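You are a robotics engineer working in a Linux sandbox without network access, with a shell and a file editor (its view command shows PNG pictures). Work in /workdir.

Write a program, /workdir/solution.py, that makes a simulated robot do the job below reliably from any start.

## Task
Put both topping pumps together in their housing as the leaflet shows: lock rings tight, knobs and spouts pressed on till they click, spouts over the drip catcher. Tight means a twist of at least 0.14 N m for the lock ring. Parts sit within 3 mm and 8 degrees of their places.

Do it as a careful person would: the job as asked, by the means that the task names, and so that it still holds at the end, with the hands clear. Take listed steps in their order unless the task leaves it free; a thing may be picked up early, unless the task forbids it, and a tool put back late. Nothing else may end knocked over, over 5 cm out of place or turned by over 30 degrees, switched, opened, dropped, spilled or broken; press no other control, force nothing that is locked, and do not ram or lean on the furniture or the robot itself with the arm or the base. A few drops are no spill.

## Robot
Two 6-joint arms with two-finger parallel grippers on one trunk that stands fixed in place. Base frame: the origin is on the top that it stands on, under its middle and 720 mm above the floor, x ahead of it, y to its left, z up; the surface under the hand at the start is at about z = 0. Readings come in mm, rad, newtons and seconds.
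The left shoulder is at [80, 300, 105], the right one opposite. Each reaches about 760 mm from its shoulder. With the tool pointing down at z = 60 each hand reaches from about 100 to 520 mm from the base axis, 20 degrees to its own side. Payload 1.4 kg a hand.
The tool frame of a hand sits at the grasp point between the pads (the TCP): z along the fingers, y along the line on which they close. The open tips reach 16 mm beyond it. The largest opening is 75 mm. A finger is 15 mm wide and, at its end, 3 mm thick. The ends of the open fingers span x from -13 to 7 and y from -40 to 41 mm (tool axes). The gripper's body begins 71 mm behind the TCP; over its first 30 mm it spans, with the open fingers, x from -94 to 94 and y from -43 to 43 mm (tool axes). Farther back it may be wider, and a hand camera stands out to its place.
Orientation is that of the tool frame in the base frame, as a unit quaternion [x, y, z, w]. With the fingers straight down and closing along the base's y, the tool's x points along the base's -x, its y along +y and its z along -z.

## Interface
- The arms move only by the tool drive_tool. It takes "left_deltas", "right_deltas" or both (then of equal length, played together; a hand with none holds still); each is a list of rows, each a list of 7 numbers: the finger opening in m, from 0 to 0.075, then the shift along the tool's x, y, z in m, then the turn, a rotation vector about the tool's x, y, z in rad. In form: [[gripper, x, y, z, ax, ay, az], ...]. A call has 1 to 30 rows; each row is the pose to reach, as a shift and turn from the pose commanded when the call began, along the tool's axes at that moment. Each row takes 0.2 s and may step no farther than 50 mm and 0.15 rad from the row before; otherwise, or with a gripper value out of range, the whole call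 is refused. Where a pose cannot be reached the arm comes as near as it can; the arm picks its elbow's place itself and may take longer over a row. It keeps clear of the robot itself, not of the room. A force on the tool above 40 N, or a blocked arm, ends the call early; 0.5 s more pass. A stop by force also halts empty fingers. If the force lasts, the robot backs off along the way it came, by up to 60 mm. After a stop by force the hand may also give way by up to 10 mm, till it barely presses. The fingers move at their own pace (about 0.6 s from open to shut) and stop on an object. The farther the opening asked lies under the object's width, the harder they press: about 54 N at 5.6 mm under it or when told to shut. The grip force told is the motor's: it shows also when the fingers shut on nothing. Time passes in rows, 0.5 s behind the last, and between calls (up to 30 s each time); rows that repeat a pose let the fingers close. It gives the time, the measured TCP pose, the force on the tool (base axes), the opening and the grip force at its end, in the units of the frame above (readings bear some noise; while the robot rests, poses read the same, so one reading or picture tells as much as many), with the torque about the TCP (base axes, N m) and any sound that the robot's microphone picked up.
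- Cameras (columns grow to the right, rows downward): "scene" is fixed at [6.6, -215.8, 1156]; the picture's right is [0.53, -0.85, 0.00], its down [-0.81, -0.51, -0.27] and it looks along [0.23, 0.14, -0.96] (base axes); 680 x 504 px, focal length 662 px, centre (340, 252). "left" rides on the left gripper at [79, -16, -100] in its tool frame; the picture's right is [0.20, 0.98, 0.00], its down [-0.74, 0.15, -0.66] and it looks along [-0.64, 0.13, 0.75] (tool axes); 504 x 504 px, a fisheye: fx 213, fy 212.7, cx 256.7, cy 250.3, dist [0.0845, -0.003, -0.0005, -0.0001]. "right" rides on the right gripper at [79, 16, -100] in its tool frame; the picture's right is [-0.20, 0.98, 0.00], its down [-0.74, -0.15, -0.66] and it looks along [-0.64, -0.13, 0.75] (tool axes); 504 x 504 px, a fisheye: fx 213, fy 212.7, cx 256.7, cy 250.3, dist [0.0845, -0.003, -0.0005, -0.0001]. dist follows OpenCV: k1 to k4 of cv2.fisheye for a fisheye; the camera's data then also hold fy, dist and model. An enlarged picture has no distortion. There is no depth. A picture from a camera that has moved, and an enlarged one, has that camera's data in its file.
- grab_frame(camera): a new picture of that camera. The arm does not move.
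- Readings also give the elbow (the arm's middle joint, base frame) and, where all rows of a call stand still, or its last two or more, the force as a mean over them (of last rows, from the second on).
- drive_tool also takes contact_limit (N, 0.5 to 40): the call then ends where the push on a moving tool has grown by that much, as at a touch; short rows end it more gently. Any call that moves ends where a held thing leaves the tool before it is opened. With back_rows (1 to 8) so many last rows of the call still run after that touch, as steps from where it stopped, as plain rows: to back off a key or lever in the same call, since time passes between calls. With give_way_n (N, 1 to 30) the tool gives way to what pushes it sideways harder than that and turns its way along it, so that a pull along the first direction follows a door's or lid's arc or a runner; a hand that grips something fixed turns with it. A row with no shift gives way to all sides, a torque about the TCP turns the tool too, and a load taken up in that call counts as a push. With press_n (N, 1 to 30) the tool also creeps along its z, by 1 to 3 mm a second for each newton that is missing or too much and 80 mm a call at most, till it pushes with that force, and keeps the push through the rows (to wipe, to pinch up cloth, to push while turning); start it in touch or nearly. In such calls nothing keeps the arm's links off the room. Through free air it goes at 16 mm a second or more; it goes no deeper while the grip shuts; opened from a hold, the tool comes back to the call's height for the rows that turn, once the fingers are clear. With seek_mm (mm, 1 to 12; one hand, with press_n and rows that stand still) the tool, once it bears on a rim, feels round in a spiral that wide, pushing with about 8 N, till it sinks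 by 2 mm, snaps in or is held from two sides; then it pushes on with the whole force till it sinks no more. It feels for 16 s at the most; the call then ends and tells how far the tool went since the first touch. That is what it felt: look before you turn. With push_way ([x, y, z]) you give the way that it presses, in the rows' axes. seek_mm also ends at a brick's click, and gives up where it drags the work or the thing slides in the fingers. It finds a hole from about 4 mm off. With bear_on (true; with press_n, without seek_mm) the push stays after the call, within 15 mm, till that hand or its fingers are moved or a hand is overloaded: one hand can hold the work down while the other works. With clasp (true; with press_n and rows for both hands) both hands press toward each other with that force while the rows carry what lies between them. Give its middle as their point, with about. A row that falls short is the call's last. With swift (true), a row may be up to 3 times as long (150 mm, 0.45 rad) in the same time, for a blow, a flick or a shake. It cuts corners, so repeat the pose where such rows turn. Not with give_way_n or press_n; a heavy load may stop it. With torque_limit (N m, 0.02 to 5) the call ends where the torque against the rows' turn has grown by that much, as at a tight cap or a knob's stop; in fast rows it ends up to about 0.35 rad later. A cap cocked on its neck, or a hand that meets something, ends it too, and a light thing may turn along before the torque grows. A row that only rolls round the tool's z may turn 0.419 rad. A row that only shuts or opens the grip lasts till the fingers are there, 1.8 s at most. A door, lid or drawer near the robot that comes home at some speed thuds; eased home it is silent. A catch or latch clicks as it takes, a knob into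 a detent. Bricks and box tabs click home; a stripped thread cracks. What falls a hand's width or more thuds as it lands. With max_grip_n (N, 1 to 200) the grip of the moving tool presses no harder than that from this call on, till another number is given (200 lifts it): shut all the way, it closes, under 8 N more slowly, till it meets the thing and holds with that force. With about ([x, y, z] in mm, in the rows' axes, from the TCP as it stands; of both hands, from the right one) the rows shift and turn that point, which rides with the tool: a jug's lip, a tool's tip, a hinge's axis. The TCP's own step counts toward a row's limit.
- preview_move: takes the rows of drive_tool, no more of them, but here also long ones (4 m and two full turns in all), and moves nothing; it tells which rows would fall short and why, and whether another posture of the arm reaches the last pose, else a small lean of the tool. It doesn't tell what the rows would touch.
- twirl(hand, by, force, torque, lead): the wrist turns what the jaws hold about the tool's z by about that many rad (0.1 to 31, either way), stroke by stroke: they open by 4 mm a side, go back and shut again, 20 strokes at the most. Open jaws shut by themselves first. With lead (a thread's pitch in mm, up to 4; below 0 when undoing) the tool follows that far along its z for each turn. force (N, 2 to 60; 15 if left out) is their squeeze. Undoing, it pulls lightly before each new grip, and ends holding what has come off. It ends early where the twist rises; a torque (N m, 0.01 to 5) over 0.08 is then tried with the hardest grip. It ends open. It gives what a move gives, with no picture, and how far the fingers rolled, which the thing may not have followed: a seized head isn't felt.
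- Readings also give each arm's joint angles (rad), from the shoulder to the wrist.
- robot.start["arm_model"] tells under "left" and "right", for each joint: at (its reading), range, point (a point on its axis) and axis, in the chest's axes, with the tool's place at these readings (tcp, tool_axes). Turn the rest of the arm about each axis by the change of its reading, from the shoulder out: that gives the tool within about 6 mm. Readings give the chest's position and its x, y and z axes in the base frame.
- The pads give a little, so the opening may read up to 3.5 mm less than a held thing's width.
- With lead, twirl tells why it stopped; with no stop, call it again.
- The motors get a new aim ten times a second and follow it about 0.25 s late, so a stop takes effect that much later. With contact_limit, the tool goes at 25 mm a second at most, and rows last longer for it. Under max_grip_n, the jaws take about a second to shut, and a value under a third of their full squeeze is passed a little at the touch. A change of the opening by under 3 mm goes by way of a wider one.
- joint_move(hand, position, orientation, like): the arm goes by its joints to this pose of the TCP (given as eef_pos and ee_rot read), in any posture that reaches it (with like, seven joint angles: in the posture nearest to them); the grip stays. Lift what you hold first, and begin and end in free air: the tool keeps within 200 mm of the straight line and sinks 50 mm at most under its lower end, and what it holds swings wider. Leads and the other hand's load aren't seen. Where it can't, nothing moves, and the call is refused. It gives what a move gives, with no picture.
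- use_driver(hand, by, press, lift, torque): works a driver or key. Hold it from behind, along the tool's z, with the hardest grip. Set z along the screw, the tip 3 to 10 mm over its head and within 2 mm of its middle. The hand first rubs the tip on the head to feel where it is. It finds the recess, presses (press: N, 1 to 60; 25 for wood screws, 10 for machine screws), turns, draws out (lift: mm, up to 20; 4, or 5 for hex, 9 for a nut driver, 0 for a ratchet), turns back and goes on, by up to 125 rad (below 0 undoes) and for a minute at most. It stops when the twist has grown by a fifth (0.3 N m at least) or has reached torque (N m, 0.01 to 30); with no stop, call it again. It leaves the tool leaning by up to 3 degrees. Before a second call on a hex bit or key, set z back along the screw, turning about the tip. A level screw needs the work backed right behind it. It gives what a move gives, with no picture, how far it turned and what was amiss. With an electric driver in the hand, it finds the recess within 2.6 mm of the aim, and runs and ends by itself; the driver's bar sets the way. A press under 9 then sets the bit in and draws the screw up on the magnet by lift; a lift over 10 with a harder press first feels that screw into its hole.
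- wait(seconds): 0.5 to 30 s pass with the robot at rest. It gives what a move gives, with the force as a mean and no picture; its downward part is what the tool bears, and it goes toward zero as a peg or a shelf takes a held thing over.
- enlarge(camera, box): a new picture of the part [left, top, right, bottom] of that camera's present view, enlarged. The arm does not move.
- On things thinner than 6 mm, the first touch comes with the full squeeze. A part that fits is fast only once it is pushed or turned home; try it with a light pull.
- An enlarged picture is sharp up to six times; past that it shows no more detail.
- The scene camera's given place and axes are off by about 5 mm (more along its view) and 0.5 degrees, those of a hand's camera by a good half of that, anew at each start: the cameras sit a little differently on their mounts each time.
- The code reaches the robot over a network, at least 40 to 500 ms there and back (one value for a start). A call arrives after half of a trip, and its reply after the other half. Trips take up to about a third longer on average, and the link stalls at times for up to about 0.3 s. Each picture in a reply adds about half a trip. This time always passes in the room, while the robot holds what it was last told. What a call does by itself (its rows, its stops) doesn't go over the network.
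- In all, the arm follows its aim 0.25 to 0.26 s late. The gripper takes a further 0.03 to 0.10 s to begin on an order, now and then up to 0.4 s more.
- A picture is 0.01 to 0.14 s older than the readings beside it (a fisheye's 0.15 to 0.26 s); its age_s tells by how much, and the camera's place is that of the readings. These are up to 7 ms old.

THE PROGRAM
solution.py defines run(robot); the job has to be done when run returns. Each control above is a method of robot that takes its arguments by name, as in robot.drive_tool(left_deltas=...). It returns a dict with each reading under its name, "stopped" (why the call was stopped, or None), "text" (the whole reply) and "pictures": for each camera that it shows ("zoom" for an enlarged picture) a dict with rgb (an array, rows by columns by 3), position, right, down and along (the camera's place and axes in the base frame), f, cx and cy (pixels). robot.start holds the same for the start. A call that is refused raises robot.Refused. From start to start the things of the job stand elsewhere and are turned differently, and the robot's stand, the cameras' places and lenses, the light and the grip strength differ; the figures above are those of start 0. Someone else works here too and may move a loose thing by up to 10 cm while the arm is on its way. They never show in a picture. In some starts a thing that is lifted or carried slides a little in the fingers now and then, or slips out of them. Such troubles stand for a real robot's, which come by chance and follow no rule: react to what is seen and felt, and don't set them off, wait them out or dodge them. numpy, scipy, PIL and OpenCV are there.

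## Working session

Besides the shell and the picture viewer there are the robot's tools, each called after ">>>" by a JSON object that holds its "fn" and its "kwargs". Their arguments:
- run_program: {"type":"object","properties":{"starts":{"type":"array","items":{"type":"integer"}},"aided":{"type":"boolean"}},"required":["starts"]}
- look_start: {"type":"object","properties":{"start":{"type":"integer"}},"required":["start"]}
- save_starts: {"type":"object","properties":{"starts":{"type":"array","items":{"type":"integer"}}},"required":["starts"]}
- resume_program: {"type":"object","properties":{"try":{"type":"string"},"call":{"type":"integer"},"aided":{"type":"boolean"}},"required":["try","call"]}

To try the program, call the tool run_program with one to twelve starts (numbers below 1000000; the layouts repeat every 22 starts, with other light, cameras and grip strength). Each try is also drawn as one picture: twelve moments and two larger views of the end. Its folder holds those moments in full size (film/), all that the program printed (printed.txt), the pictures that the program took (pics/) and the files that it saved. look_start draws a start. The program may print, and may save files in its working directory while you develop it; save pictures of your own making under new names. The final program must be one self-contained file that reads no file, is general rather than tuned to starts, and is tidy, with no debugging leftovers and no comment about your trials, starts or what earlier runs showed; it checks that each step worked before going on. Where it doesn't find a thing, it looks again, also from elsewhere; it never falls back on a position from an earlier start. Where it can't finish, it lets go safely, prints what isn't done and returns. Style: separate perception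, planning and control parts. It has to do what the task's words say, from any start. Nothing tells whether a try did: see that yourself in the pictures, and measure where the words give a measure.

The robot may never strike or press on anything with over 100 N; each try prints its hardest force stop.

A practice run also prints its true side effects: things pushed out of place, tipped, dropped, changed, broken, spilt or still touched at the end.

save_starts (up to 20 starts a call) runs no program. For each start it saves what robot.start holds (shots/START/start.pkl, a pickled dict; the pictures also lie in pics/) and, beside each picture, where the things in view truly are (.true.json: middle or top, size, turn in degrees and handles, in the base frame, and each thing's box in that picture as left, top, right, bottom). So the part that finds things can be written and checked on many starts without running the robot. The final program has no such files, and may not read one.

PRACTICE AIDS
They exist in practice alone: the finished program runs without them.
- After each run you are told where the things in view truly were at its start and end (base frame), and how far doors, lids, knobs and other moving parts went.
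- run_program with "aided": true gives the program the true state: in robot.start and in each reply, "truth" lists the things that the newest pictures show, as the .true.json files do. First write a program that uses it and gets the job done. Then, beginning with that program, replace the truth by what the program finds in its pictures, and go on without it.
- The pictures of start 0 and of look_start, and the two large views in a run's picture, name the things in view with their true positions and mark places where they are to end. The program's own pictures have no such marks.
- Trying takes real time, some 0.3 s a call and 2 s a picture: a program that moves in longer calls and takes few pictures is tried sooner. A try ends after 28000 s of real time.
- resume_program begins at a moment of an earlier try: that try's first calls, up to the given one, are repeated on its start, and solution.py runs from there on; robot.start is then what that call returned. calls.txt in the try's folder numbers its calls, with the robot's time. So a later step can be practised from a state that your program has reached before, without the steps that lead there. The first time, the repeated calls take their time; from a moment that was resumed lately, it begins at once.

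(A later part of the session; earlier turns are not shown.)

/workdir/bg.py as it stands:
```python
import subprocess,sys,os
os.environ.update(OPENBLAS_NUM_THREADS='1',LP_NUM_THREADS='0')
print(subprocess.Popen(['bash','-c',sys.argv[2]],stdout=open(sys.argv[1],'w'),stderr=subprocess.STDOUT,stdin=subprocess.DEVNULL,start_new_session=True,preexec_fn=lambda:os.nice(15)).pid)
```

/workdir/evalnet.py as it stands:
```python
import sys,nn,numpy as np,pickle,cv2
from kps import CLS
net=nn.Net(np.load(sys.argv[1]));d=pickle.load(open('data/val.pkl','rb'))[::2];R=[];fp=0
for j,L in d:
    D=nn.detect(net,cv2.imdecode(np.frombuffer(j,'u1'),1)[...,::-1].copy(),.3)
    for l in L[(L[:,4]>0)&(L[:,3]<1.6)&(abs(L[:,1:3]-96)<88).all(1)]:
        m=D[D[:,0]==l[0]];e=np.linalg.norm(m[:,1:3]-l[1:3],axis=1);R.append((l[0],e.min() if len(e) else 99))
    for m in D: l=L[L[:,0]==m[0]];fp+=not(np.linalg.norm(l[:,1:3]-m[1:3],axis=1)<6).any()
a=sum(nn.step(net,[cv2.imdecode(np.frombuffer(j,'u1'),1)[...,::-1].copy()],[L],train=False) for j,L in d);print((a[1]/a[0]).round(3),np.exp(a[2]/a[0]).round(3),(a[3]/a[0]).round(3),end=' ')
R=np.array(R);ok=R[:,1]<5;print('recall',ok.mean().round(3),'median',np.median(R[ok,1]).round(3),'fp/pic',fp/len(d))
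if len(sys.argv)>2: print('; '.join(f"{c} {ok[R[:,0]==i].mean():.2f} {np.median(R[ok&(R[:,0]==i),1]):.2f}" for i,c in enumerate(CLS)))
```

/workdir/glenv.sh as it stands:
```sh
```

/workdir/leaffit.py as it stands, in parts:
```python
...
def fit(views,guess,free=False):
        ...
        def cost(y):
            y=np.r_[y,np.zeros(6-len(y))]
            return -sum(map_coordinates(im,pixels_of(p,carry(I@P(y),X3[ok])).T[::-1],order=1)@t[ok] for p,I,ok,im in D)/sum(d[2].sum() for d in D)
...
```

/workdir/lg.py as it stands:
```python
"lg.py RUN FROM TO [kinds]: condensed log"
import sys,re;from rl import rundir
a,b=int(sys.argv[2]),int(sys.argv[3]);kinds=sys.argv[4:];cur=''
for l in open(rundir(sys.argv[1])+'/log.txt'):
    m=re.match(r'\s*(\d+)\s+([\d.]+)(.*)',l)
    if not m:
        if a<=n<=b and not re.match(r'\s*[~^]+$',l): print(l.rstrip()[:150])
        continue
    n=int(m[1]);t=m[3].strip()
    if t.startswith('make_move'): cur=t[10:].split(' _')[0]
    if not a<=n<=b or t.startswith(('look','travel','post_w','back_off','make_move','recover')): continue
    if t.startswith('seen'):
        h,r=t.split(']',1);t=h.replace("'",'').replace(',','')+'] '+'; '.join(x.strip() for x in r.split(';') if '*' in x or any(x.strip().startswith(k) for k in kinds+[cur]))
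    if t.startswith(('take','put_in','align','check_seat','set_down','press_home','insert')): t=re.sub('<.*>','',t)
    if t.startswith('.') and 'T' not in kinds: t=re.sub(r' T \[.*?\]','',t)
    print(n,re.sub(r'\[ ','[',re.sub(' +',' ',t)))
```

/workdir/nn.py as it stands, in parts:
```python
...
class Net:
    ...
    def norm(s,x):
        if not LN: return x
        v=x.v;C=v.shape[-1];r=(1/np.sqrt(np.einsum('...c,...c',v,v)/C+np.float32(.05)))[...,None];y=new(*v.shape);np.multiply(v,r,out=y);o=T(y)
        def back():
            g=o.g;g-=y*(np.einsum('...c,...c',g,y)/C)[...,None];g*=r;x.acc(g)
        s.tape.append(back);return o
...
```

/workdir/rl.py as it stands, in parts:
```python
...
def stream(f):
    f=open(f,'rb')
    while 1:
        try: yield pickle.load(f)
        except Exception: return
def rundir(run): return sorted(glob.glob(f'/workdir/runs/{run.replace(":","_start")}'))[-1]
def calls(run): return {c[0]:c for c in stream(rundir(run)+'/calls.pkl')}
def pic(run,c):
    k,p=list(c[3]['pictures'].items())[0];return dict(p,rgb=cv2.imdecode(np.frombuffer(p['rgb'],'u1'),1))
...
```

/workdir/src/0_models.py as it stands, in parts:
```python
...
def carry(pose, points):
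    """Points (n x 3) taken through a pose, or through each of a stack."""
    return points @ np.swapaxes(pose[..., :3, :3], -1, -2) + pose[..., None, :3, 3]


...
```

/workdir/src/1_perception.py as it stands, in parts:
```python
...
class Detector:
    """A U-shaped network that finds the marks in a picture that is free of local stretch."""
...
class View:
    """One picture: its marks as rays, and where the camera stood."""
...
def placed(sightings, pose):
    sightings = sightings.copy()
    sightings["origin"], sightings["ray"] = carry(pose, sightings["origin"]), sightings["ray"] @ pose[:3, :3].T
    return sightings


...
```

```bash
cd /workdir; sed -i 's/y=np.r_\[y,np.zeros(6-len(y))\]/y=np.r_[y,x[len(y):]]/' leaffit.py; (. ./glenv.sh; python3 bg.py label.log 'python3 label.py 011:0 011:1 011:3 011:4 012:10 012:3 012:6 012:9 013:10 013:3 013:6 013:9 016:53 016:55 016:64 017:44 017:61 017:75 017:80; UPTO=550 python3 label.py 016:58'); sed -i "s/'press_home','insert'))/'press_home','insert','lower','approach'))/; s/^    print(n,/    t=re.sub('; the commanded.*|.push_way.: \\\\[.*?\\\\]','',t)\n    print(n,/" lg.py; python3 lg.py 017:44 36 150 | cut -c1-250
```

```text
6886
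37 survey [2.5 -2.7 0. 0. 0. 21.1] housing [0.7 -0.1 0. ] 0/0; left board @[344. 230. 22.] 0; right board @[346. -266. 22.] 0; leaflet @[615. -22. 144.] 0; jar [1.1 -2.8 0.3] 0/0; jar [0.7 2.6 -0.5] 5/5; body [-0.2 1.4 -0.3] 0/0; body [0.4 -1.1 -0.3]
37 plan <jar left from [428. 387. 55.] to [339. 31. 12.] w58.0 g[0. 0. 86.] gz[0. 0.3 -0.9] tilt 17/20> 0.2s
38 . r 18 [399.4 -144.4 240.6] F [0.5 -0.8 0.4] w 75.2
38 take 
38 approach 
39 . l 13 [421. 379.1 145.2] F [-1. -0.7 -0.6] w 75.3
40 seen [l8] jar [1.1 -2.9 0.3] 0/0
41 . l 6 [435.7 386.6 93.4] F [-1.7 0.8 -1.1] w 75.3
42 seen [l6] jar [1.1 -2.9 0.3] 0/0
43 . l 1 {'max_grip_n': 35} [435.3 386.7 91.9] F [-0.2 -0.2 0.2] w 57.6
44 . l 5 [434.8 386.1 134.3] F [1.2 -0.6 -0.8] w 57.6
44 put_in jar -1
45 . l 20 [337.9 16.4 182.4] F [-2.4 2.2 -1.4] w 57.6
45 insert 80.0 -1.5
45 lower 80.0 -1.5 _
45 align 80.0
48 seen [s11 r11 l24] *jar [4.5 -0.9 -1.3] 3/1
49 . l 4 [333.6 14.8 182.5] F [1.1 -2.5 0.7] w 57.6
52 seen [s12 r11 l26] *jar [4.7 0.3 -1.1] 0/3
53 . l 7 [333.2 15.4 168. ] F [-1.4 1.5 1.1] w 57.6
53 -> lower 67.66021782171025
54 . l 4 [332.6 15.2 182.2] F [-0.9 0.7 -1.2] w 57.6
54 lower 80.0 -1.5 _
54 align 80.0
57 seen [s12 r10 l24] *jar [4.9 -0.1 -1.6] 0/3
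58 . l 7 [332.7 15.3 168. ] F [1.5 -0.8 3.1] w 57.6
58 -> lower 67.28514464018407
59 . l 4 [332.6 15.7 181.6] F [-0.8 0.3 -1.7] w 57.6
59 lower 80.0 -1.5 _
59 align 80.0
62 seen [s12 r11 l26] *jar [3.3 0.3 -2.6] 0/3
63 . l 7 [335.4 14.6 168.4] F [0.7 -0.8 2.9] w 57.6
64 . l 1 {'press_n': 5, 'seek_mm': 5, } [340.2 12.6 163.5] F [1.6 -0.3 5.6] w 57.6 stopped in row 1 (left hand): it sank and bears again, or is held from two sides
65 . l 9 [351.8 10.5 135.1] F [1.3 0.4 11.6] w 57.6
65 -> lower 32.463111839601424
66 . l 8 [351. 13.7 182.7] F [-2.3 1. -1. ] w 57.6
66 lower 80.0 -1.5 _
66 align 80.0
69 seen [s12 r12 l16] *jar [17.9 -0.1 -11. ] 6/29
70 . l 5 [334. 15. 182.7] F [-1.3 1.7 -1.6] w 57.6
73 seen [s11 r12 l22] *jar [16.9 0.8 -13.4] 0/34
74 . l 7 [334.2 16. 160.2] F [0.9 -0.9 -0.6] w 57.6
75 . l 9 [345.3 11.6 132.8] F [1.9 0. 10.3] w 57.6
75 -> lower 29.694857401270355
76 . l 8 [344.9 12.2 182.2] F [-0.6 0.5 -2. ] w 57.6
76 lower 80.0 -1.5 _
76 align 80.0
79 seen [s12 r11 l17] *jar [20.2 0.9 -13.8] 6/36
80 . l 5 [334.1 15.3 183.3] F [-1.1 0.5 -1.7] w 57.6
83 seen [s11 r11 l24] *jar [19.9 2. -15.8] 0/41
84 . l 7 [333.8 13.5 161.4] F [1.5 -1.2 -0.4] w 57.6
85 . l 9 [342.4 9.1 132.2] F [0.4 0.6 10. ] w 57.6
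85 -> lower 30.178031559374972
86 . l 8 [343.2 9.7 185.4] F [0.4 0.3 -2.1] w 57.6
86 SETBACK it didn't go in
86 plan <jar left from [339. 31. 142.] to [338. 31. 12.] w57.6 g[0.3 -1.9 87.2] gz[-0. 0.3 -1. ] tilt 18/18> 0.1s
86 put_in jar -1
87 . l 4 [333.5 14.5 183.2] F [0.1 1.2 -2.8] w 57.6
87 insert 80.0 -1.5
87 lower 80.0 -1.5 _
87 align 80.0
90 seen [s11 r11 l23] *jar [19.2 1.6 -16.8] 0/43
91 . l 7 [333.8 15.3 159.9] F [0.5 -0.5 0.5] w 57.6
92 . l 9 [342. 10.9 131.4] F [0.3 0.6 11. ] w 57.6
92 -> lower 29.205341776681877
93 . l 8 [341.7 12.8 182.5] F [-0.8 0.9 -1.9] w 57.6
93 lower 80.0 -1.5 _
93 align 80.0
96 seen [s11 r12 l19] *jar [20.9 0.2 -16. ] 4/42
97 . l 4 [335.6 15.7 182.7] F [-0.8 0.6 -1.7] w 57.6
100 seen [s11 r13 l23] *jar [19.2 0.5 -17.6] 0/45
101 . l 7 [334.3 14.8 161.1] F [-0.2 0. -1.3] w 57.6
102 . l 9 [341.4 11.3 130.7] F [0.8 -0.4 11.2] w 57.6
102 -> lower 28.09692041552597
103 . l 8 [341.3 12.1 183.7] F [-0.4 1.2 -1.9] w 57.6
103 lower 80.0 -1.5 _
103 align 80.0
106 seen [s11 r12 l18] *jar [21.4 0.7 -18.2] 4/44
107 . l 4 [335.3 15.3 183.1] F [-1.1 0.2 -1.3] w 57.6
110 seen [s11 r14 l23] *jar [20. 1.8 -18.5] 0/47
111 . l 7 [335.8 14.1 159.9] F [-0.9 2.4 -2.8] w 57.6
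112 . l 9 [341.1 10.4 129.8] F [0.3 -0.1 10.1] w 57.6
112 -> lower 27.45429508045848
113 . l 8 [341. 10.5 183.5] F [-0.8 0.9 -2.5] w 57.6
113 lower 80.0 -1.5 _
113 align 80.0
116 seen [s10 r12 l18] *jar [21.7 0.9 -18.4] 3/46
117 . l 4 [334. 14. 183.1] F [0.3 -0.4 0.7] w 57.6
120 seen [s11 r12 l22] *jar [20.1 1.3 -19.1] 0/48
121 . l 7 [332.8 16.1 161.8] F [0.4 -0.6 -0.9] w 57.6
122 . l 9 [340.9 12. 129.3] F [0.5 0.5 9.8] w 57.6
122 -> lower 26.878974233270625
123 . l 8 [340. 12.3 184. ] F [0.1 -0.7 -1.8] w 57.6
123 lower 80.0 -1.5 _
123 align 80.0
126 seen [s11 r11 l19] *jar [21.7 -0.1 -18.9] 4/47
127 . l 4 [334.5 15.4 182.7] F [-1.3 1.4 -2.1] w 57.6
130 seen [s11 r12 l21] *jar [21.6 1.4 -20.1] 0/49
131 . l 7 [333.2 12.9 160.8] F [2.1 -1.9 0.3] w 57.6
132 . l 9 [340.8 9. 128.4] F [1.5 0.5 9.8] w 57.6
132 -> lower 26.310264648967717
133 . l 8 [340.8 10.1 183.8] F [-1.2 0.5 -1.3] w 57.6
133 SETBACK it didn't go in
133 plan <jar left from [339. 31. 142.] to [339. 31. 12.] w57.6 g[0.3 -1.9 87.2] gz[-0. 0.3 -1. ] tilt 18/18> 0.1s
133 put_in jar -1
134 . l 4 [333.8 15.2 184.1] F [-0.1 0.7 -1.5] w 57.6
134 insert 80.0 -1.5
134 lower 80.0 -1.5 _
134 align 80.0
137 seen [s11 r13 l25] *jar [21.5 1.2 -20.8] 0/52
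138 . l 7 [334.4 13.7 160.9] F [0.7 -0.5 -0.6] w 57.6
139 . l 9 [341.6 10.1 128.7] F [1.6 0.8 11. ] w 57.6
139 -> lower 26.491243618761402
140 . l 8 [342.5 10.9 183.3] F [-0.6 0.5 -1.6] w 57.6
140 lower 80.0 -1.5 _
140 align 80.0
143 seen [s11 r11 l20] *jar [22.4 0.9 -19.6] 4/48
144 . l 4 [334.5 14.8 182.3] F [-0.7 1.6 -3.7] w 57.6
147 seen [s11 r11 l24] *jar [20.9 1. -20.6] 0/51
148 . l 7 [333.5 14. 162.2] F [2.5 -4.2 0.9] w 57.6
149 . l 9 [341.7 11.4 128.5] F [1.5 -1.2 10.2] w 57.6
149 -> lower 26.720385284592865
150 . l 8 [341.9 11.9 184.4] F [-0.4 0.9 -1.2] w 57.6
150 lower 80.0 -1.5 _
150 align 80.0/workdir/lg.py:16: SyntaxWarning: invalid escape sequence '\['
  t=re.sub('; the commanded.*|.push_way.: \[.*?\]','',t)
```

```bash
cd /workdir; sed -i "s/t=re.sub('; the comm/t=re.sub(r'; the comm/" lg.py; python3 rl.py 017:44 50 51 52 67 68 69 -n -s=1.25
```

```text
(no output)
```

View /tmp/m.png

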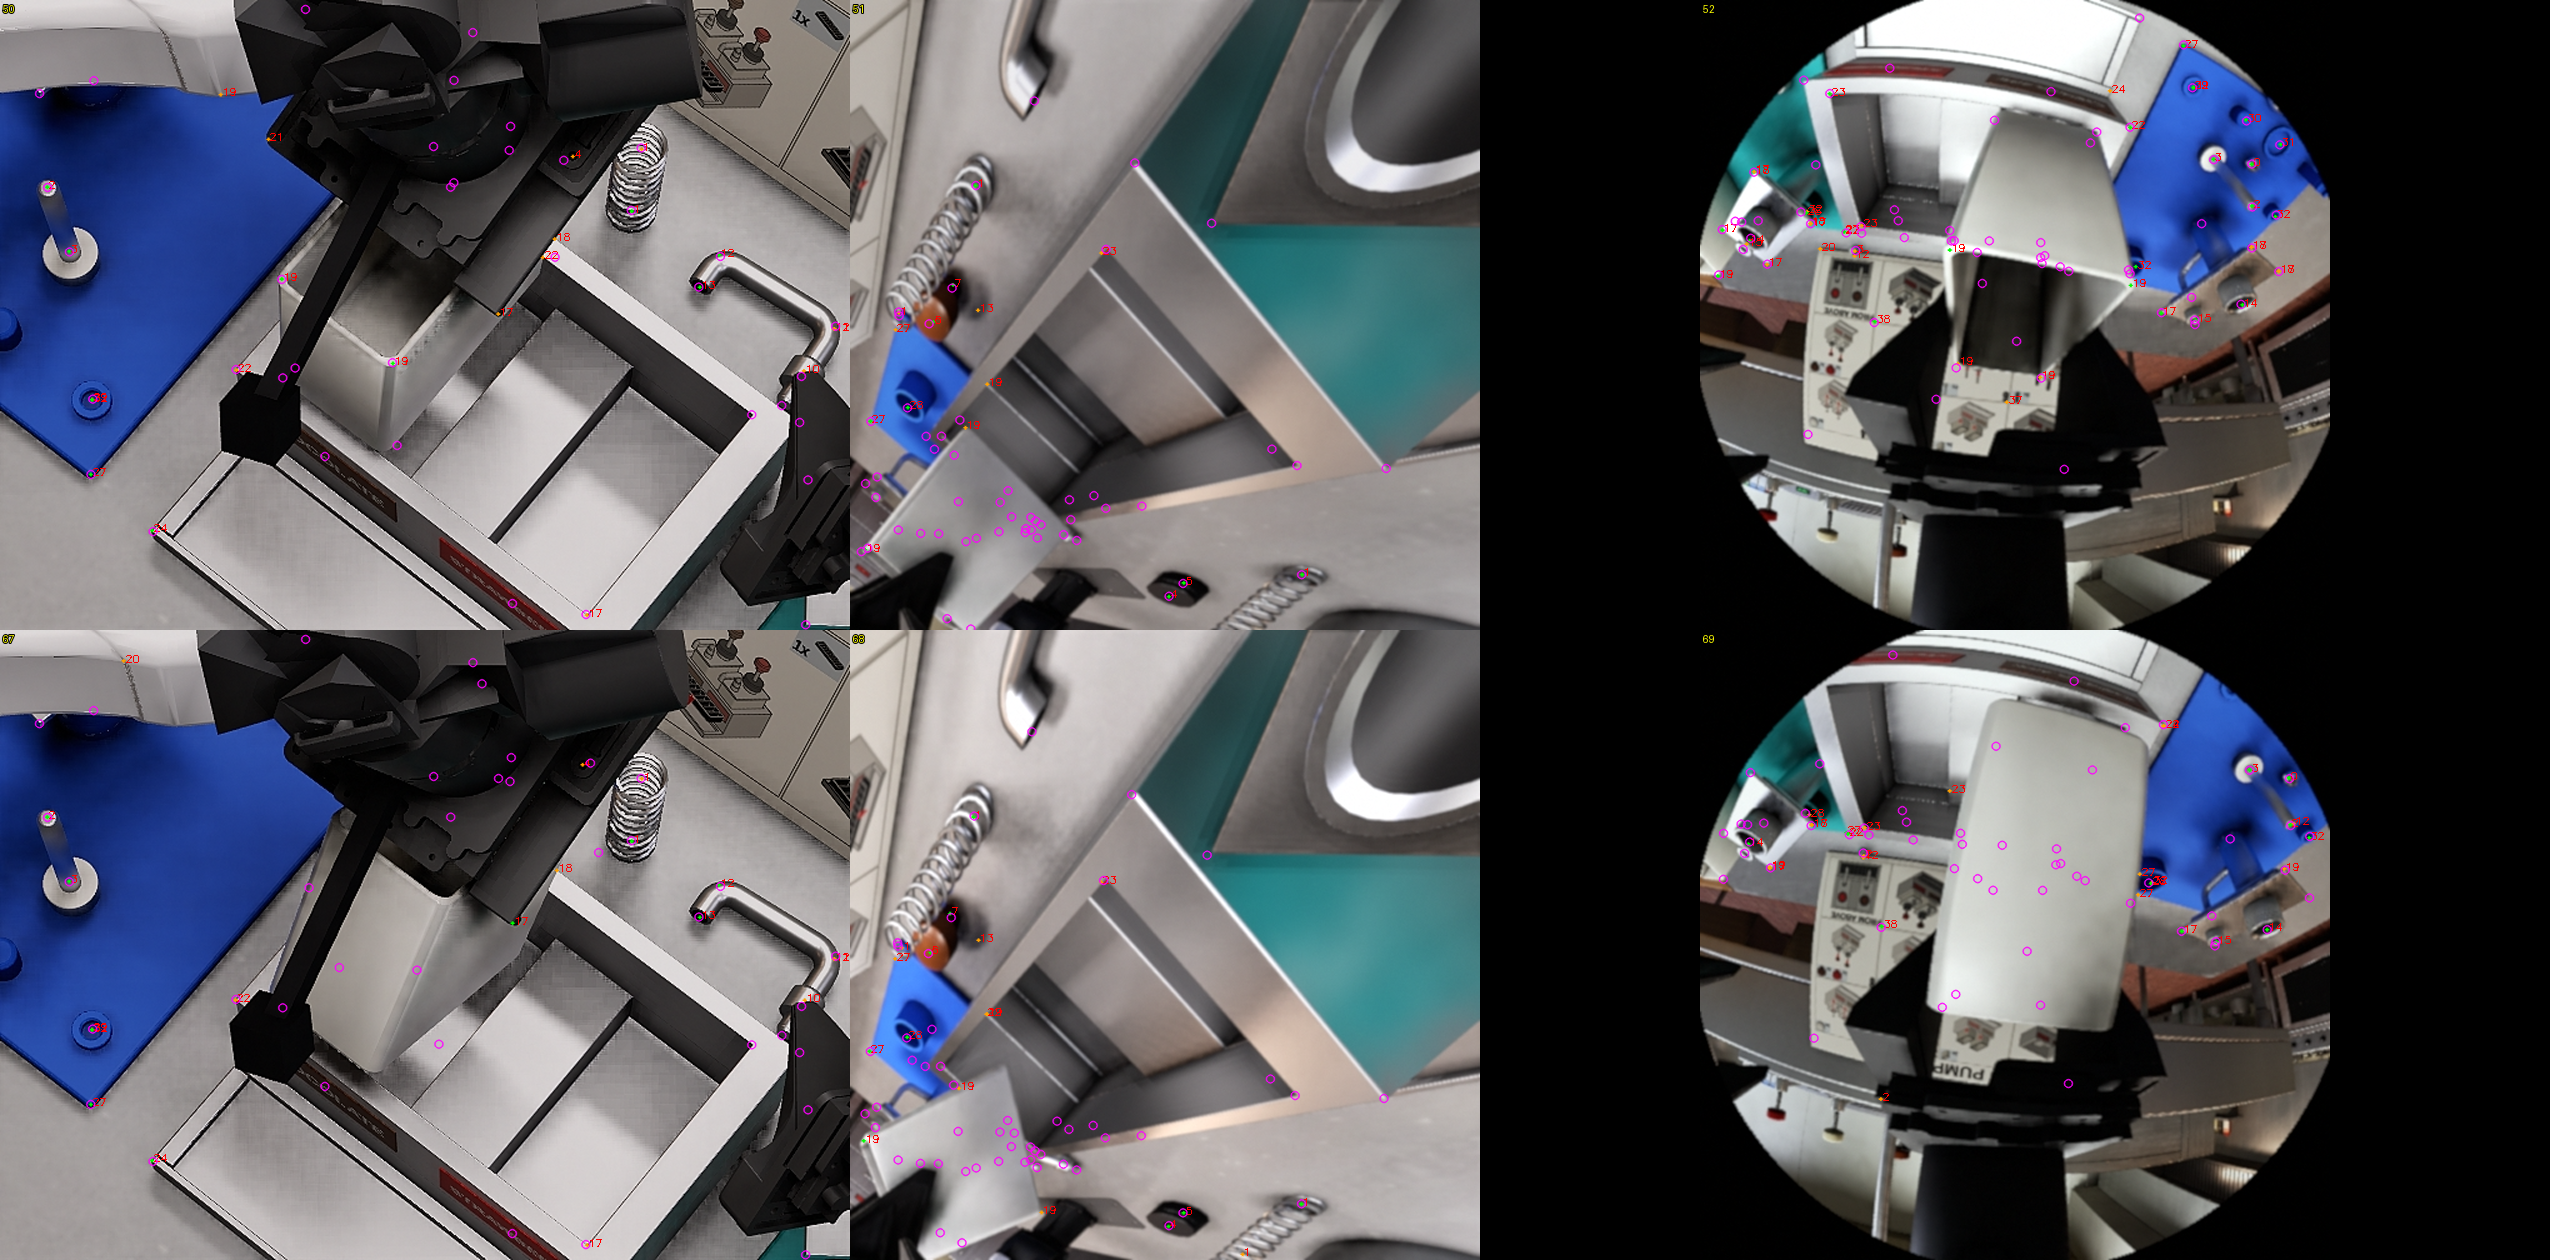

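```bash
cd /workdir; cat > t_tmp.py <<'EOF'
from rl import *
from sol import *
det=Detector();np.set_printoptions(precision=2,suppress=True,linewidth=200)
run='017:44';C=calls(run);V={v['call']:v for v in stream(rundir(run)+'/views.pkl')}
for n in(50,52):
    v=V[n];s=placed(View(0,'',pic(run,C[n]),det,None,None).seen,v['pose']);T=[T for k,T,h,f in v['things'] if h][0];P=carry(T,SHAPES['jar'].marks)
    for a in s[np.isin(s['mark'],(19,20))]:
        d=norm(np.cross(P-a['origin'],a['ray']),axis=1);i=d.argmin();print(n,a['mark'],i,'off',d[i].round(1),'dist',norm(P[i]-a['origin']).round(),'range',a['range'].round(),'trust',a['trust'].round(2),'blur mm',(a['blur']*norm(P[i]-a['origin'])).round(2))
EOF
python3 t_tmp.py; OPENBLAS_NUM_THREADS=1 python3 evalnet.py ema.npy 1; cat nn.py | cut -c1-250; cat train.py | cut -c1-250
```

```text
50 19 0 off 73.3 dist 1042.0 range 1451.0 trust 0.32 blur mm 0.81
50 19 0 off 0.1 dist 1042.0 range 1068.0 trust 0.55 blur mm 0.63
50 19 2 off 0.3 dist 1028.0 range 993.0 trust 1.0 blur mm 0.58
52 20 2 off 34.9 dist 78.0 range 433.0 trust 0.21 blur mm 0.54
52 19 2 off 2.9 dist 78.0 range 146.0 trust 0.59 blur mm 0.58
52 19 2 off 55.5 dist 78.0 range 412.0 trust 0.52 blur mm 0.28
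52 19 0 off 3.7 dist 88.0 range 169.0 trust 0.55 blur mm 0.53
52 19 3 off 3.0 dist 170.0 range 214.0 trust 0.44 blur mm 1.17
52 19 1 off 0.9 dist 175.0 range 208.0 trust 0.32 blur mm 2.05
2.116 1.004 0.137 recall 0.629 median 0.889 fp/pic 1.522
ball 0.83 0.61; spring end 0.78 1.32; rod tip 0.63 0.94; piston 0.76 0.64; ring top 0.83 0.70; ring foot 0.65 1.27; brown cap 0.79 1.09; knob foot 0.69 1.25; red cap 0.82 1.26; stub 0.64 0.77; collar 0.58 1.24; first bend 0.54 1.13; second bend 0.49 1.10; nozzle 0.58 1.20; neck 0.67 1.30; socket 0.66 0.72; barrel foot 0.41 2.18; lid front 0.56 0.78; lid back 0.57 0.76; jar rim 0.63 0.88; jar foot 0.50 0.72; catcher corner 0.50 0.81; outer corner 0.60 0.45; inner corner 0.65 0.94; tray corner 0.59 0.89; brown label 0.17 1.72; red label 0.25 2.42; board corner 0.81 0.92; cup 0.63 0.67; ball seat 0.69 0.44; spring peg 0.74 1.03; plunger seat 0.57 0.57; spout seat 0.70 0.37; spout rest 0.47 1.17; step 1 0.00 nan; step 4 0.00 nan; step 7 0.00 nan; step 10 0.64 0.77; plan view 0.60 0.49; fingertip 0.38 1.69
"tiny CNN trainer. Tensors are (N,H+1,W+1,C) with a shared zero border, inside a zero margin."
import numpy as np,ctypes as ct
from kps import K
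_g.argtypes=[ct.c_int]*3+[I]*3+[ct.c_float,V,I,V,I,ct.c_float,V,I];_g.restype=None
_c=ct.CDLL(None);_c.mallopt(-3,1<<25);_c.mallopt(-1,1<<30)
def new(N,H,W,C):
    m=(W+4)*C;b=np.empty(N*H*W*C+2*m,'f4');b[:m]=0;b[-m:]=0;return b[m:-m].reshape(N,H,W,C)
def border(x): x[:,-1]=0;x[:,:,-1]=0;return x
import os;LN=int(os.environ.get('LN',1));AUX=.5;CH=3*512;WO=WS=1;WX=0;RNG=np.random.default_rng()
def conv3(x,w,y,beta):
    N,H,W,C=x.shape;O=y.shape[3];P=N*H*W;px,pw,py=x.ctypes.data,w.ctypes.data,y.ctypes.data
    for s in range(0,P,CH):
        n=min(CH,P-s)
        for ph in range(3):
            for d in range(3): _g(101,111,111,(n-ph+2)//3,O,3*C,1.,px+4*C*(s+ph+(d-1)*W-1),3*C,pw+12*d*C*O,O,1. if d else beta,py+4*O*(s+ph),3*O)
def wgrad3(x,g,dw):
    N,H,W,C=x.shape;O=g.shape[3];P=N*H*W;px,pw,pg=x.ctypes.data,dw.ctypes.data,g.ctypes.data
    for s in range(0,P,CH):
        n=min(CH,P-s)
        for ph in range(3):
            for d in range(3): _g(101,112,111,3*C,O,(n-ph+2)//3,1.,px+4*C*(s+ph+(d-1)*W-1),3*C,pg+4*O*(s+ph),3*O,1.,pw+12*d*C*O,O)
F=lambda x:x.reshape(-1,x.shape[-1])
def s2d(x):
    N,H,W,C=x.shape;h,w=H//2,W//2;y=new(N,h+1,w+1,4*C)
    for i in(0,1): y[:,:h,:w,i*2*C:(i+1)*2*C]=x[:,i:-1:2,:-1].reshape(N,h,w,2*C)
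    return border(y)
def d2s(y):
    N,h,w,C=y.shape;h-=1;w-=1;C//=4;x=new(N,2*h+1,2*w+1,C)
    for i in(0,1): x[:,i:-1:2,:-1].reshape(N,h,w,2*C)[:]=y[:,:h,:w,i*2*C:(i+1)*2*C]
    return border(x)
class T:
    def __init__(s,v): s.v=v;s.g=None
    def acc(s,g):
        if s.g is None: s.g=g
        else: s.g+=g
SPEC=[(3,12,16),(3,64,32),(3,32,48),(1,192,64),(3,64,32),(3,32,64),(1,256,64),(3,64,48),(3,48,64),(1,256,48),(3,48,32),(3,32,48),(1,48,256),(3,64,48),(3,48,64),(1,64,256),(3,64,32),(3,32,64),(3,64,32),(3,32,64),(1,64,192),(3,48,32),(3,32,48),(1,48,96
SMALL={5,8,11,12,14,15,17,19,20,22};NP=sum((k*k*c+1)*o for k,c,o in SPEC)
def split(f):
    o=0;P=[]
    for k,c,n in SPEC: m=k*k*c*n;P.append((f[o:o+m].reshape(-1,n),f[o+m:o+m+n]));o+=m+n
    return P
def init(f,rng):
    for i,(w,b) in enumerate(split(f)): w[:]=rng.normal(size=w.shape)*np.sqrt(2/len(w))*(.25 if i in SMALL else .05 if i>23 else .75 if i in(2,3) else .6 if i in(6,9) else 1);b[:]=-8.5 if i==25 else -5.7 if i==24 else 0
ONES=np.ones(400000,'f4')
class Net:
    def __init__(s,f): s.P=split(f);s.gf=np.zeros(NP,'f4');s.G=split(s.gf);s.track=0;s.mu=[0]*len(SPEC);s.rate=[.3]*len(SPEC);s.lev=[0]*len(SPEC)
    def conv(s,x,relu=False,i=None):
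        if i is None: i=s.i;s.i+=1
        k,C,O=SPEC[i];w,b=s.P[i];y=new(*x.v.shape[:3],O)
        if k==3: conv3(x.v,w,y,0.)
        else: np.matmul(F(x.v),w,out=F(y))
        y.reshape(-1,y.shape[2]*O)[:]+=np.tile(b,y.shape[2])
        if s.track:
            a=s.track;st=max(1,y.shape[1]//12);s.mu[i]=(1-a)*s.mu[i]+a*F(x.v[:,:-1:st,:-1:st]).mean(0)
            if relu: v=F(y[:,:-1:st,:-1:st]);s.rate[i]=(1-a)*s.rate[i]+a*(v>0).mean(0);s.lev[i]=v.std(0).mean()
        if relu: np.maximum(y,0,out=y)
        o=T(border(y))
        def back():
            g=border(o.g)
            if relu: g*=y>0
            s.G[i][1][:]+=ONES[:len(F(g))]@F(g)
            if k==3: wgrad3(x.v,g,s.G[i][0])
            else: s.G[i][0][:]+=F(x.v).T@F(g)
            if i==0: return
            d=new(*x.v.shape)
            if k==3: conv3(g,np.ascontiguousarray(w.reshape(9,C,O)[::-1].transpose(0,2,1)),d,0.)
            else: np.matmul(F(g),w.T,out=F(d))
            x.acc(d)
        s.tape.append(back);return o
    def map(s,x,f,g): o=T(f(x.v));s.tape.append(lambda:x.acc(g(o.g)));return o
    def add(s,a,b):   # b is a fresh linear output
        b.v+=a.v;o=T(b.v)
        def back():
            b.g=o.g
            if a.g is None: a.g=new(*o.g.shape);a.g[:]=o.g
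            else: a.g+=o.g
        s.tape.append(back);return o
    def norm(s,x):
        if not LN: return x
        v=x.v;C=v.shape[-1];r=(1/np.sqrt(np.einsum('...c,...c',v,v)/C+np.float32(.05)))[...,None];y=new(*v.shape);np.multiply(v,r,out=y);o=T(y)
        def back():
            g=o.g;g-=y*(np.einsum('...c,...c',g,y)/C)[...,None];g*=r;x.acc(g)
        s.tape.append(back);return o
    def features(s,x):
        s.i=0;s.tape=[];c=s.conv;res=lambda x,n=s.norm:s.add(x,c(c(n(x),True)));dn=lambda x:s.map(x,s2d,d2s);up=lambda x,k:s.add(k,s.map(c(x),d2s,s2d))
        a4=c(c(dn(c(T(s2d(x)),True)),True),True);a8=res(c(dn(a4)));a16=res(c(dn(a8)));x=res(c(dn(a16)))
        x=res(up(x,a16));s.aux=c(x,i=24);x=res(res(up(x,a8)));x=res(up(x,a4),lambda x:x);f=c(x,True);return f,c(f,i=25)
LUT=((np.sqrt(np.arange(256)/255+.03)-.7)*4).astype('f4')
def prep(ims):
    import cv2
    x=new(len(ims),ims[0].shape[0]+1,ims[0].shape[1]+1,3)
    for i,im in enumerate(ims): x[i,:-1,:-1]=cv2.LUT(im,LUT)
    return border(x)
def step(net,ims,Ls,masks=None,train=True):
    "labels: class,u,v,mm per px,state (1 good, 0 ignore)"
    f,h=net.features(prep(ims));z=h.v;n=np.concatenate([np.full(len(L),i) for i,L in enumerate(Ls)]).astype(int);L=np.vstack(Ls);c=L[:,0].astype(int);H=z.shape[1]-1
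    pw=np.float32([(max(L_[:,4].sum(),12)/12)**-.6 for L_ in Ls]);u=(L[:,1:3]-1.5)/4;cell=np.floor(u).astype(int)[:,None]+np.array([[0,0],[1,0],[0,1],[1,1]]);cell=np.concatenate([cell,np.round(u[:,None]+RNG.normal(size=(len(u),0,2))*np.clip(1.6/L[:,3
    g=new(*z.shape);np.negative(z,out=g);np.clip(g,-30,25,out=g);np.exp(g,out=g);g+=1;np.divide(pw[:,None,None,None],g,out=g)
    for j in np.nonzero(L[:,4]<=0)[0]: x,y=cell[j,0];r=1-int(L[j,4]);g[n[j],max(y-r,0):max(y+2+r,0),max(x-r,0):max(x+2+r,0),c[j]]=0
    if masks is not None:
        for i,m in enumerate(masks):
            if m is not None: g[i,:-1,:-1]*=m
    j,k=np.nonzero(ok&(L[:,4:5]>0));x,y=cell[j,k].T;ix=(n[j],y,x,c[j]);t=bil[j,k];w=pw[n[j]];p=1/(1+np.exp(-z[ix].clip(-30,30)));g[tuple(a[k<4] for a in ix)]=(p*w)[k<4];border(g);lh=(F(g).T@ONES[:len(F(g))]).sum()-(w*t*np.log(p/(t+1e-9))).sum()-(w*t)
    W,b=net.P[-1];ft=f.v[n[j],y,x];r=np.arange(len(j));o=(ft@W+b).reshape(-1,K,4)[r,c[j]];e=(o[:,:2]-off[j,k])*4;d=np.sqrt((e*e).sum(1)+.003);ex=np.exp(o[:,2].clip(-6,3));sg=.05+ex;es=o[:,3]-np.log(L[j,3]);w2=w*np.where(k<4,(.7*t+.075)*(.35+np.minimu
    go=np.zeros((len(j),K,4),'f4');go[r,c[j]]=np.c_[WO*1.2*4*e/(d*np.sqrt(sg+.1))[:,None]*.5,WS*.4*(2/sg-d/sg**2).clip(-6/sg)*ex,WS*3*np.clip(es/.03,-1,1)]*w2[:,None];go=go.reshape(len(j),4*K)
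    za=net.aux.v;ua=(L[:,1:3]-7.5)/16;ca=np.floor(ua).astype(int)[:,None]+np.array([[0,0],[1,0],[0,1],[1,1]]);ba=(1-abs(ua[:,None]-ca)).prod(-1);ja,ka=np.nonzero(((ca>=0)&(ca<za.shape[1]-1)).all(-1));ia=(n[ja],ca[ja,ka,1],ca[ja,ka,0],c[ja]);good=L[ja
    ta=np.zeros(za.shape,'f4');np.add.at(ta,ia,ba[ja,ka]*good);ga=new(*za.shape);pa=1/(1+np.exp(-za.clip(-25,25)));ga[:]=(pa-ta.clip(0,1))*pw[:,None,None,None]*AUX;ib=tuple(a[~good] for a in ia);ga[ib]=np.minimum(ga[ib],0)
    if masks is not None:
        for i,m in enumerate(masks):
            if m is not None: ga[i]=0
    net.aux.g=border(ga);la=(border(pa-ta-ta*np.log(pa/(ta+1e-9))).sum((1,2,3))*pw).sum()
    if train:
        net.G[-1][0][:]+=ft.T@go;net.G[-1][1][:]+=go.sum(0);h.g=g;net.tape.pop()();np.add.at(f.g,(n[j],y,x),go@W.T)
        while net.tape: net.tape.pop()()
    return np.array([(w*t).sum(),lh,(w*t*np.log(d)).sum(),(w*t*abs(es)).sum(),la])
def detect(net,im,thr=.15):
    import cv2
    H,W=im.shape[:2];f,h=net.features(prep([cv2.copyMakeBorder(im,0,-H%32,0,-W%32,cv2.BORDER_REPLICATE)]));net.tape=[];p=1/(1+np.exp(-h.v[0,:-1,:-1].clip(-30,30)));s=p[1:,1:]+p[1:,:-1]+p[:-1,1:]+p[:-1,:-1]
    y,x,c=np.nonzero((s>thr)&(s==cv2.dilate(s,np.ones((3,3)))));Y=y[:,None]+[0,0,1,1];X=x[:,None]+[0,1,0,1];w=p[Y,X,c[:,None]];w/=w.sum(1)[:,None];Wt,b=net.P[-1]
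    o=(f.v[0,Y,X]@Wt+b).reshape(-1,4,K,4)[np.arange(len(c)),:,c];o[...,0]+=X;o[...,1]+=Y;o=(o*w[...,None]).sum(1)
    return np.c_[c,o[:,:2]*4+1.5,np.exp(o[:,3]),s[y,x,c],.05+np.exp(o[:,2])]
import os,sys,time,glob,pickle,mmap,numpy as np,cv2,nn
cv2.setNumThreads(0)
out,secs,lr0,nproc=sys.argv[1],float(sys.argv[2]),float(sys.argv[3]),int(sys.argv[4]);start=sys.argv[5] if len(sys.argv)>5 else None;REAL=float(os.environ.get('REAL',0))
sh=np.frombuffer(mmap.mmap(-1,nn.NP*12),'f4').reshape(3,-1);Wt,M,V2=sh
if start: Wt[:]=np.load(start)
else: nn.init(Wt,np.random.default_rng(0))
me=0
for i in range(1,nproc):
    if os.fork()==0: me=i;break
rng=np.random.default_rng();U=rng.uniform;NOISE=rng.normal(size=(400,400,3)).astype('f4');NOISE=NOISE*.7+NOISE[...,:1]*.5
def source(pat):
    pool=[]
    while 1:
        while len(pool)<5000:
            fs=glob.glob(pat)
            try: d=pickle.load(open(fs[rng.integers(len(fs))],'rb'));pool+=[d[i] for i in rng.permutation(len(d))[:max(1,len(d)//3)]]
            except Exception: pass
        i=rng.integers(len(pool));pool[i],pool[-1]=pool[-1],pool[i];j,L=pool.pop();yield cv2.cvtColor(cv2.imdecode(np.frombuffer(j,'u1'),1),cv2.COLOR_BGR2RGB),L.copy()
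AUG=float(os.environ.get('AUG',1))
def aug(im,L,real=False):
    if real:
        s=np.exp(rng.normal(0,.15)) if U()<.5 else 1;a=U(0,7) if s!=1 else 0;A=s*np.array([[np.cos(a),-np.sin(a)],[np.sin(a),np.cos(a)]]);w=(L[:,4]>0)/L[:,3]**2;hw=np.array(im.shape[1::-1])
        c=L[rng.choice(len(L),p=w/w.sum()),1:3]+U(-70,70,2) if w.sum() and U()<.8 else U(0,1,2)*hw;c=np.clip(c,96,hw-96).round();t=96-A@c
        im=cv2.warpAffine(im,np.c_[A,t],(192,192),flags=cv2.INTER_CUBIC if s!=1 else cv2.INTER_NEAREST);L[:,1:3]=L[:,1:3]@A.T+t;L[:,3]/=s;L=L[(abs(L[:,1:3]-95.5)<np.where(L[:,4:5]>0,99,130)).all(1)]
    for k in(0,1):
        if U()<.5: im=cv2.flip(im,1-k);L[:,1+k]=191-L[:,1+k]
    if U()<.5: im=cv2.transpose(im);L[:,1:3]=L[:,[2,1]]
    if U()>AUG: return im,L
    s=U(.75,1.25);im=cv2.transform(im.astype('f4'),(np.exp(rng.normal(0,.035,3)+rng.normal(0,.1))[:,None]*(s*np.eye(3)+(1-s)/3)))
    if U()<(.2 if real else .7): im=cv2.GaussianBlur(im,(0,0),U(.3,1.15))
    if U()<(.3 if real else .9): y,x=rng.integers(0,208,2);im=cv2.scaleAdd(NOISE[y:y+192,x:x+192],U(0,2)**2,im)
    if not real and U()<.8: a=U(.2,1.3);im=cv2.addWeighted(im,1+a,cv2.GaussianBlur(im,(0,0),U(.8,1.6)),-a,0)
    return cv2.convertScaleAbs(cv2.max(im,(0,0,0,0))),L
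E=lambda k,d:float(os.environ.get(k,d))
class Soap:
    def __init__(s,w): s.m=np.zeros_like(w);s.v=np.zeros_like(w);s.C=[np.zeros((n,n),'f4') for n in w.shape];s.Q=None;s.t=0;s.next=5;s.n=0
    def __call__(s,g):
        s.t+=1
        for C,h in zip(s.C,(g,g.T)): C*=.993;C+=h@h.T
        if s.t>=s.next:
            s.next=s.t+min(100,s.t//2+2);Q=[np.linalg.eigh(C+1e-12*np.eye(len(C),dtype='f4'))[1] for C in s.C]
            if s.Q: s.v=((Q[0].T@s.Q[0])**2)@s.v@((s.Q[1].T@Q[1])**2)
            s.Q=Q
        s.m*=B1;s.m+=(1-B1)*g
        if not s.Q: return 0*g
        A,B=s.Q;r=A.T@g@B;s.v*=.985;s.v+=.015*r*r;s.n+=1
        return A@((A.T@s.m@B)/(np.sqrt(s.v/(1-.985**s.n))+1e-7))@B.T
HOM=E('HOM',.15);AUX=E('AUX',.5);B1=E('B1',.9);nn.WO,nn.WS=E('WO',1),E('WS',1);nn.WX=E('WX',0);WD=E('WD',.02);NB=int(E('NB',3))
S=source('data/s*.pkl');R=source('data/r*.pkl');loc=Wt.copy();net=nn.Net(loc);t0=tl=time.time();it=0;acc=0;upd=np.zeros(nn.NP,'f4');UP=nn.split(upd);gn=None;opt=[Soap(np.vstack(p)) for p in UP];shared=Soap(np.zeros((97,4),'f4'))
ema=Wt.copy();LRX=1
while (x:=(time.time()-t0)/secs)<1:
    loc[:]=Wt;net.gf[:]=0;nn.AUX=AUX*max(.1,1-1.5*x);nb=NB+int(NB*x)
    for b in range(nb): net.track=max(1/(it+1),.03)*(b==0);B=[aug(*next(R),True) if U()<REAL else aug(*next(S)) for i in range(2)];acc=acc+nn.step(net,*zip(*B))
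    net.mu[-1]=net.mu[-2];MU=[np.tile(m,sp[0]**2).astype('f4') for m,sp in zip(net.mu,nn.SPEC)]
    for (w,b),m in zip(net.G,MU): w-=m[:,None]*b
    g=net.gf;g/=nb;n=np.linalg.norm(g);it+=1
    if not np.isfinite(n): continue
    gn=n if gn is None else .95*gn+.05*min(n,2*gn);g*=min(1,1.5*gn/n);lr=np.float32(LRX*lr0*min(1,it/60)*min(1,(1-x)/.85+.005))
    for i,((w,b),m) in enumerate(zip(UP,MU)):
        G=np.vstack(net.G[i]);u=opt[i](G)
        if i==len(UP)-1: u=.5*u+.5*np.tile(shared(G.reshape(97,-1,4).sum(1)),nn.K)
        u*=(256/len(w))**.5;w[:]=u[:-1]+WD*net.P[i][0];b[:]=u[-1]-m@w-net.lev[i]*np.maximum(0,1-net.rate[i]/HOM)*4
    Wt-=lr*upd
    if me==0: ema+=max(.003,4/(it+4))*(Wt-ema)
    if it%50==1: REAL,LRX=map(float,open('ctl.txt').read().split())
    if me==0 and time.time()-tl>min(secs/10.3,300):
        tl=time.time();print(f'{tl-t0:.0f}s it {it} heat {acc[1]/acc[0]:.3f} err {np.exp(acc[2]/acc[0]):.3f} scale {acc[3]/acc[0]:.3f} aux {acc[4]/acc[0]:.3f} gn {gn:.1f} w {np.linalg.norm(Wt):.0f}',flush=True);acc=0;np.save(out,Wt);np.save('ema.npy'
if me==0: np.save(out,Wt)
numpy/_core/fromnumeric.py:3860: RuntimeWarning: Mean of empty slice.
  return _methods._mean(a, axis=axis, dtype=dtype,
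numpy/_core/_methods.py:144: RuntimeWarning: invalid value encountered in scalar divide
  ret = ret.dtype.type(ret / rcount)
```

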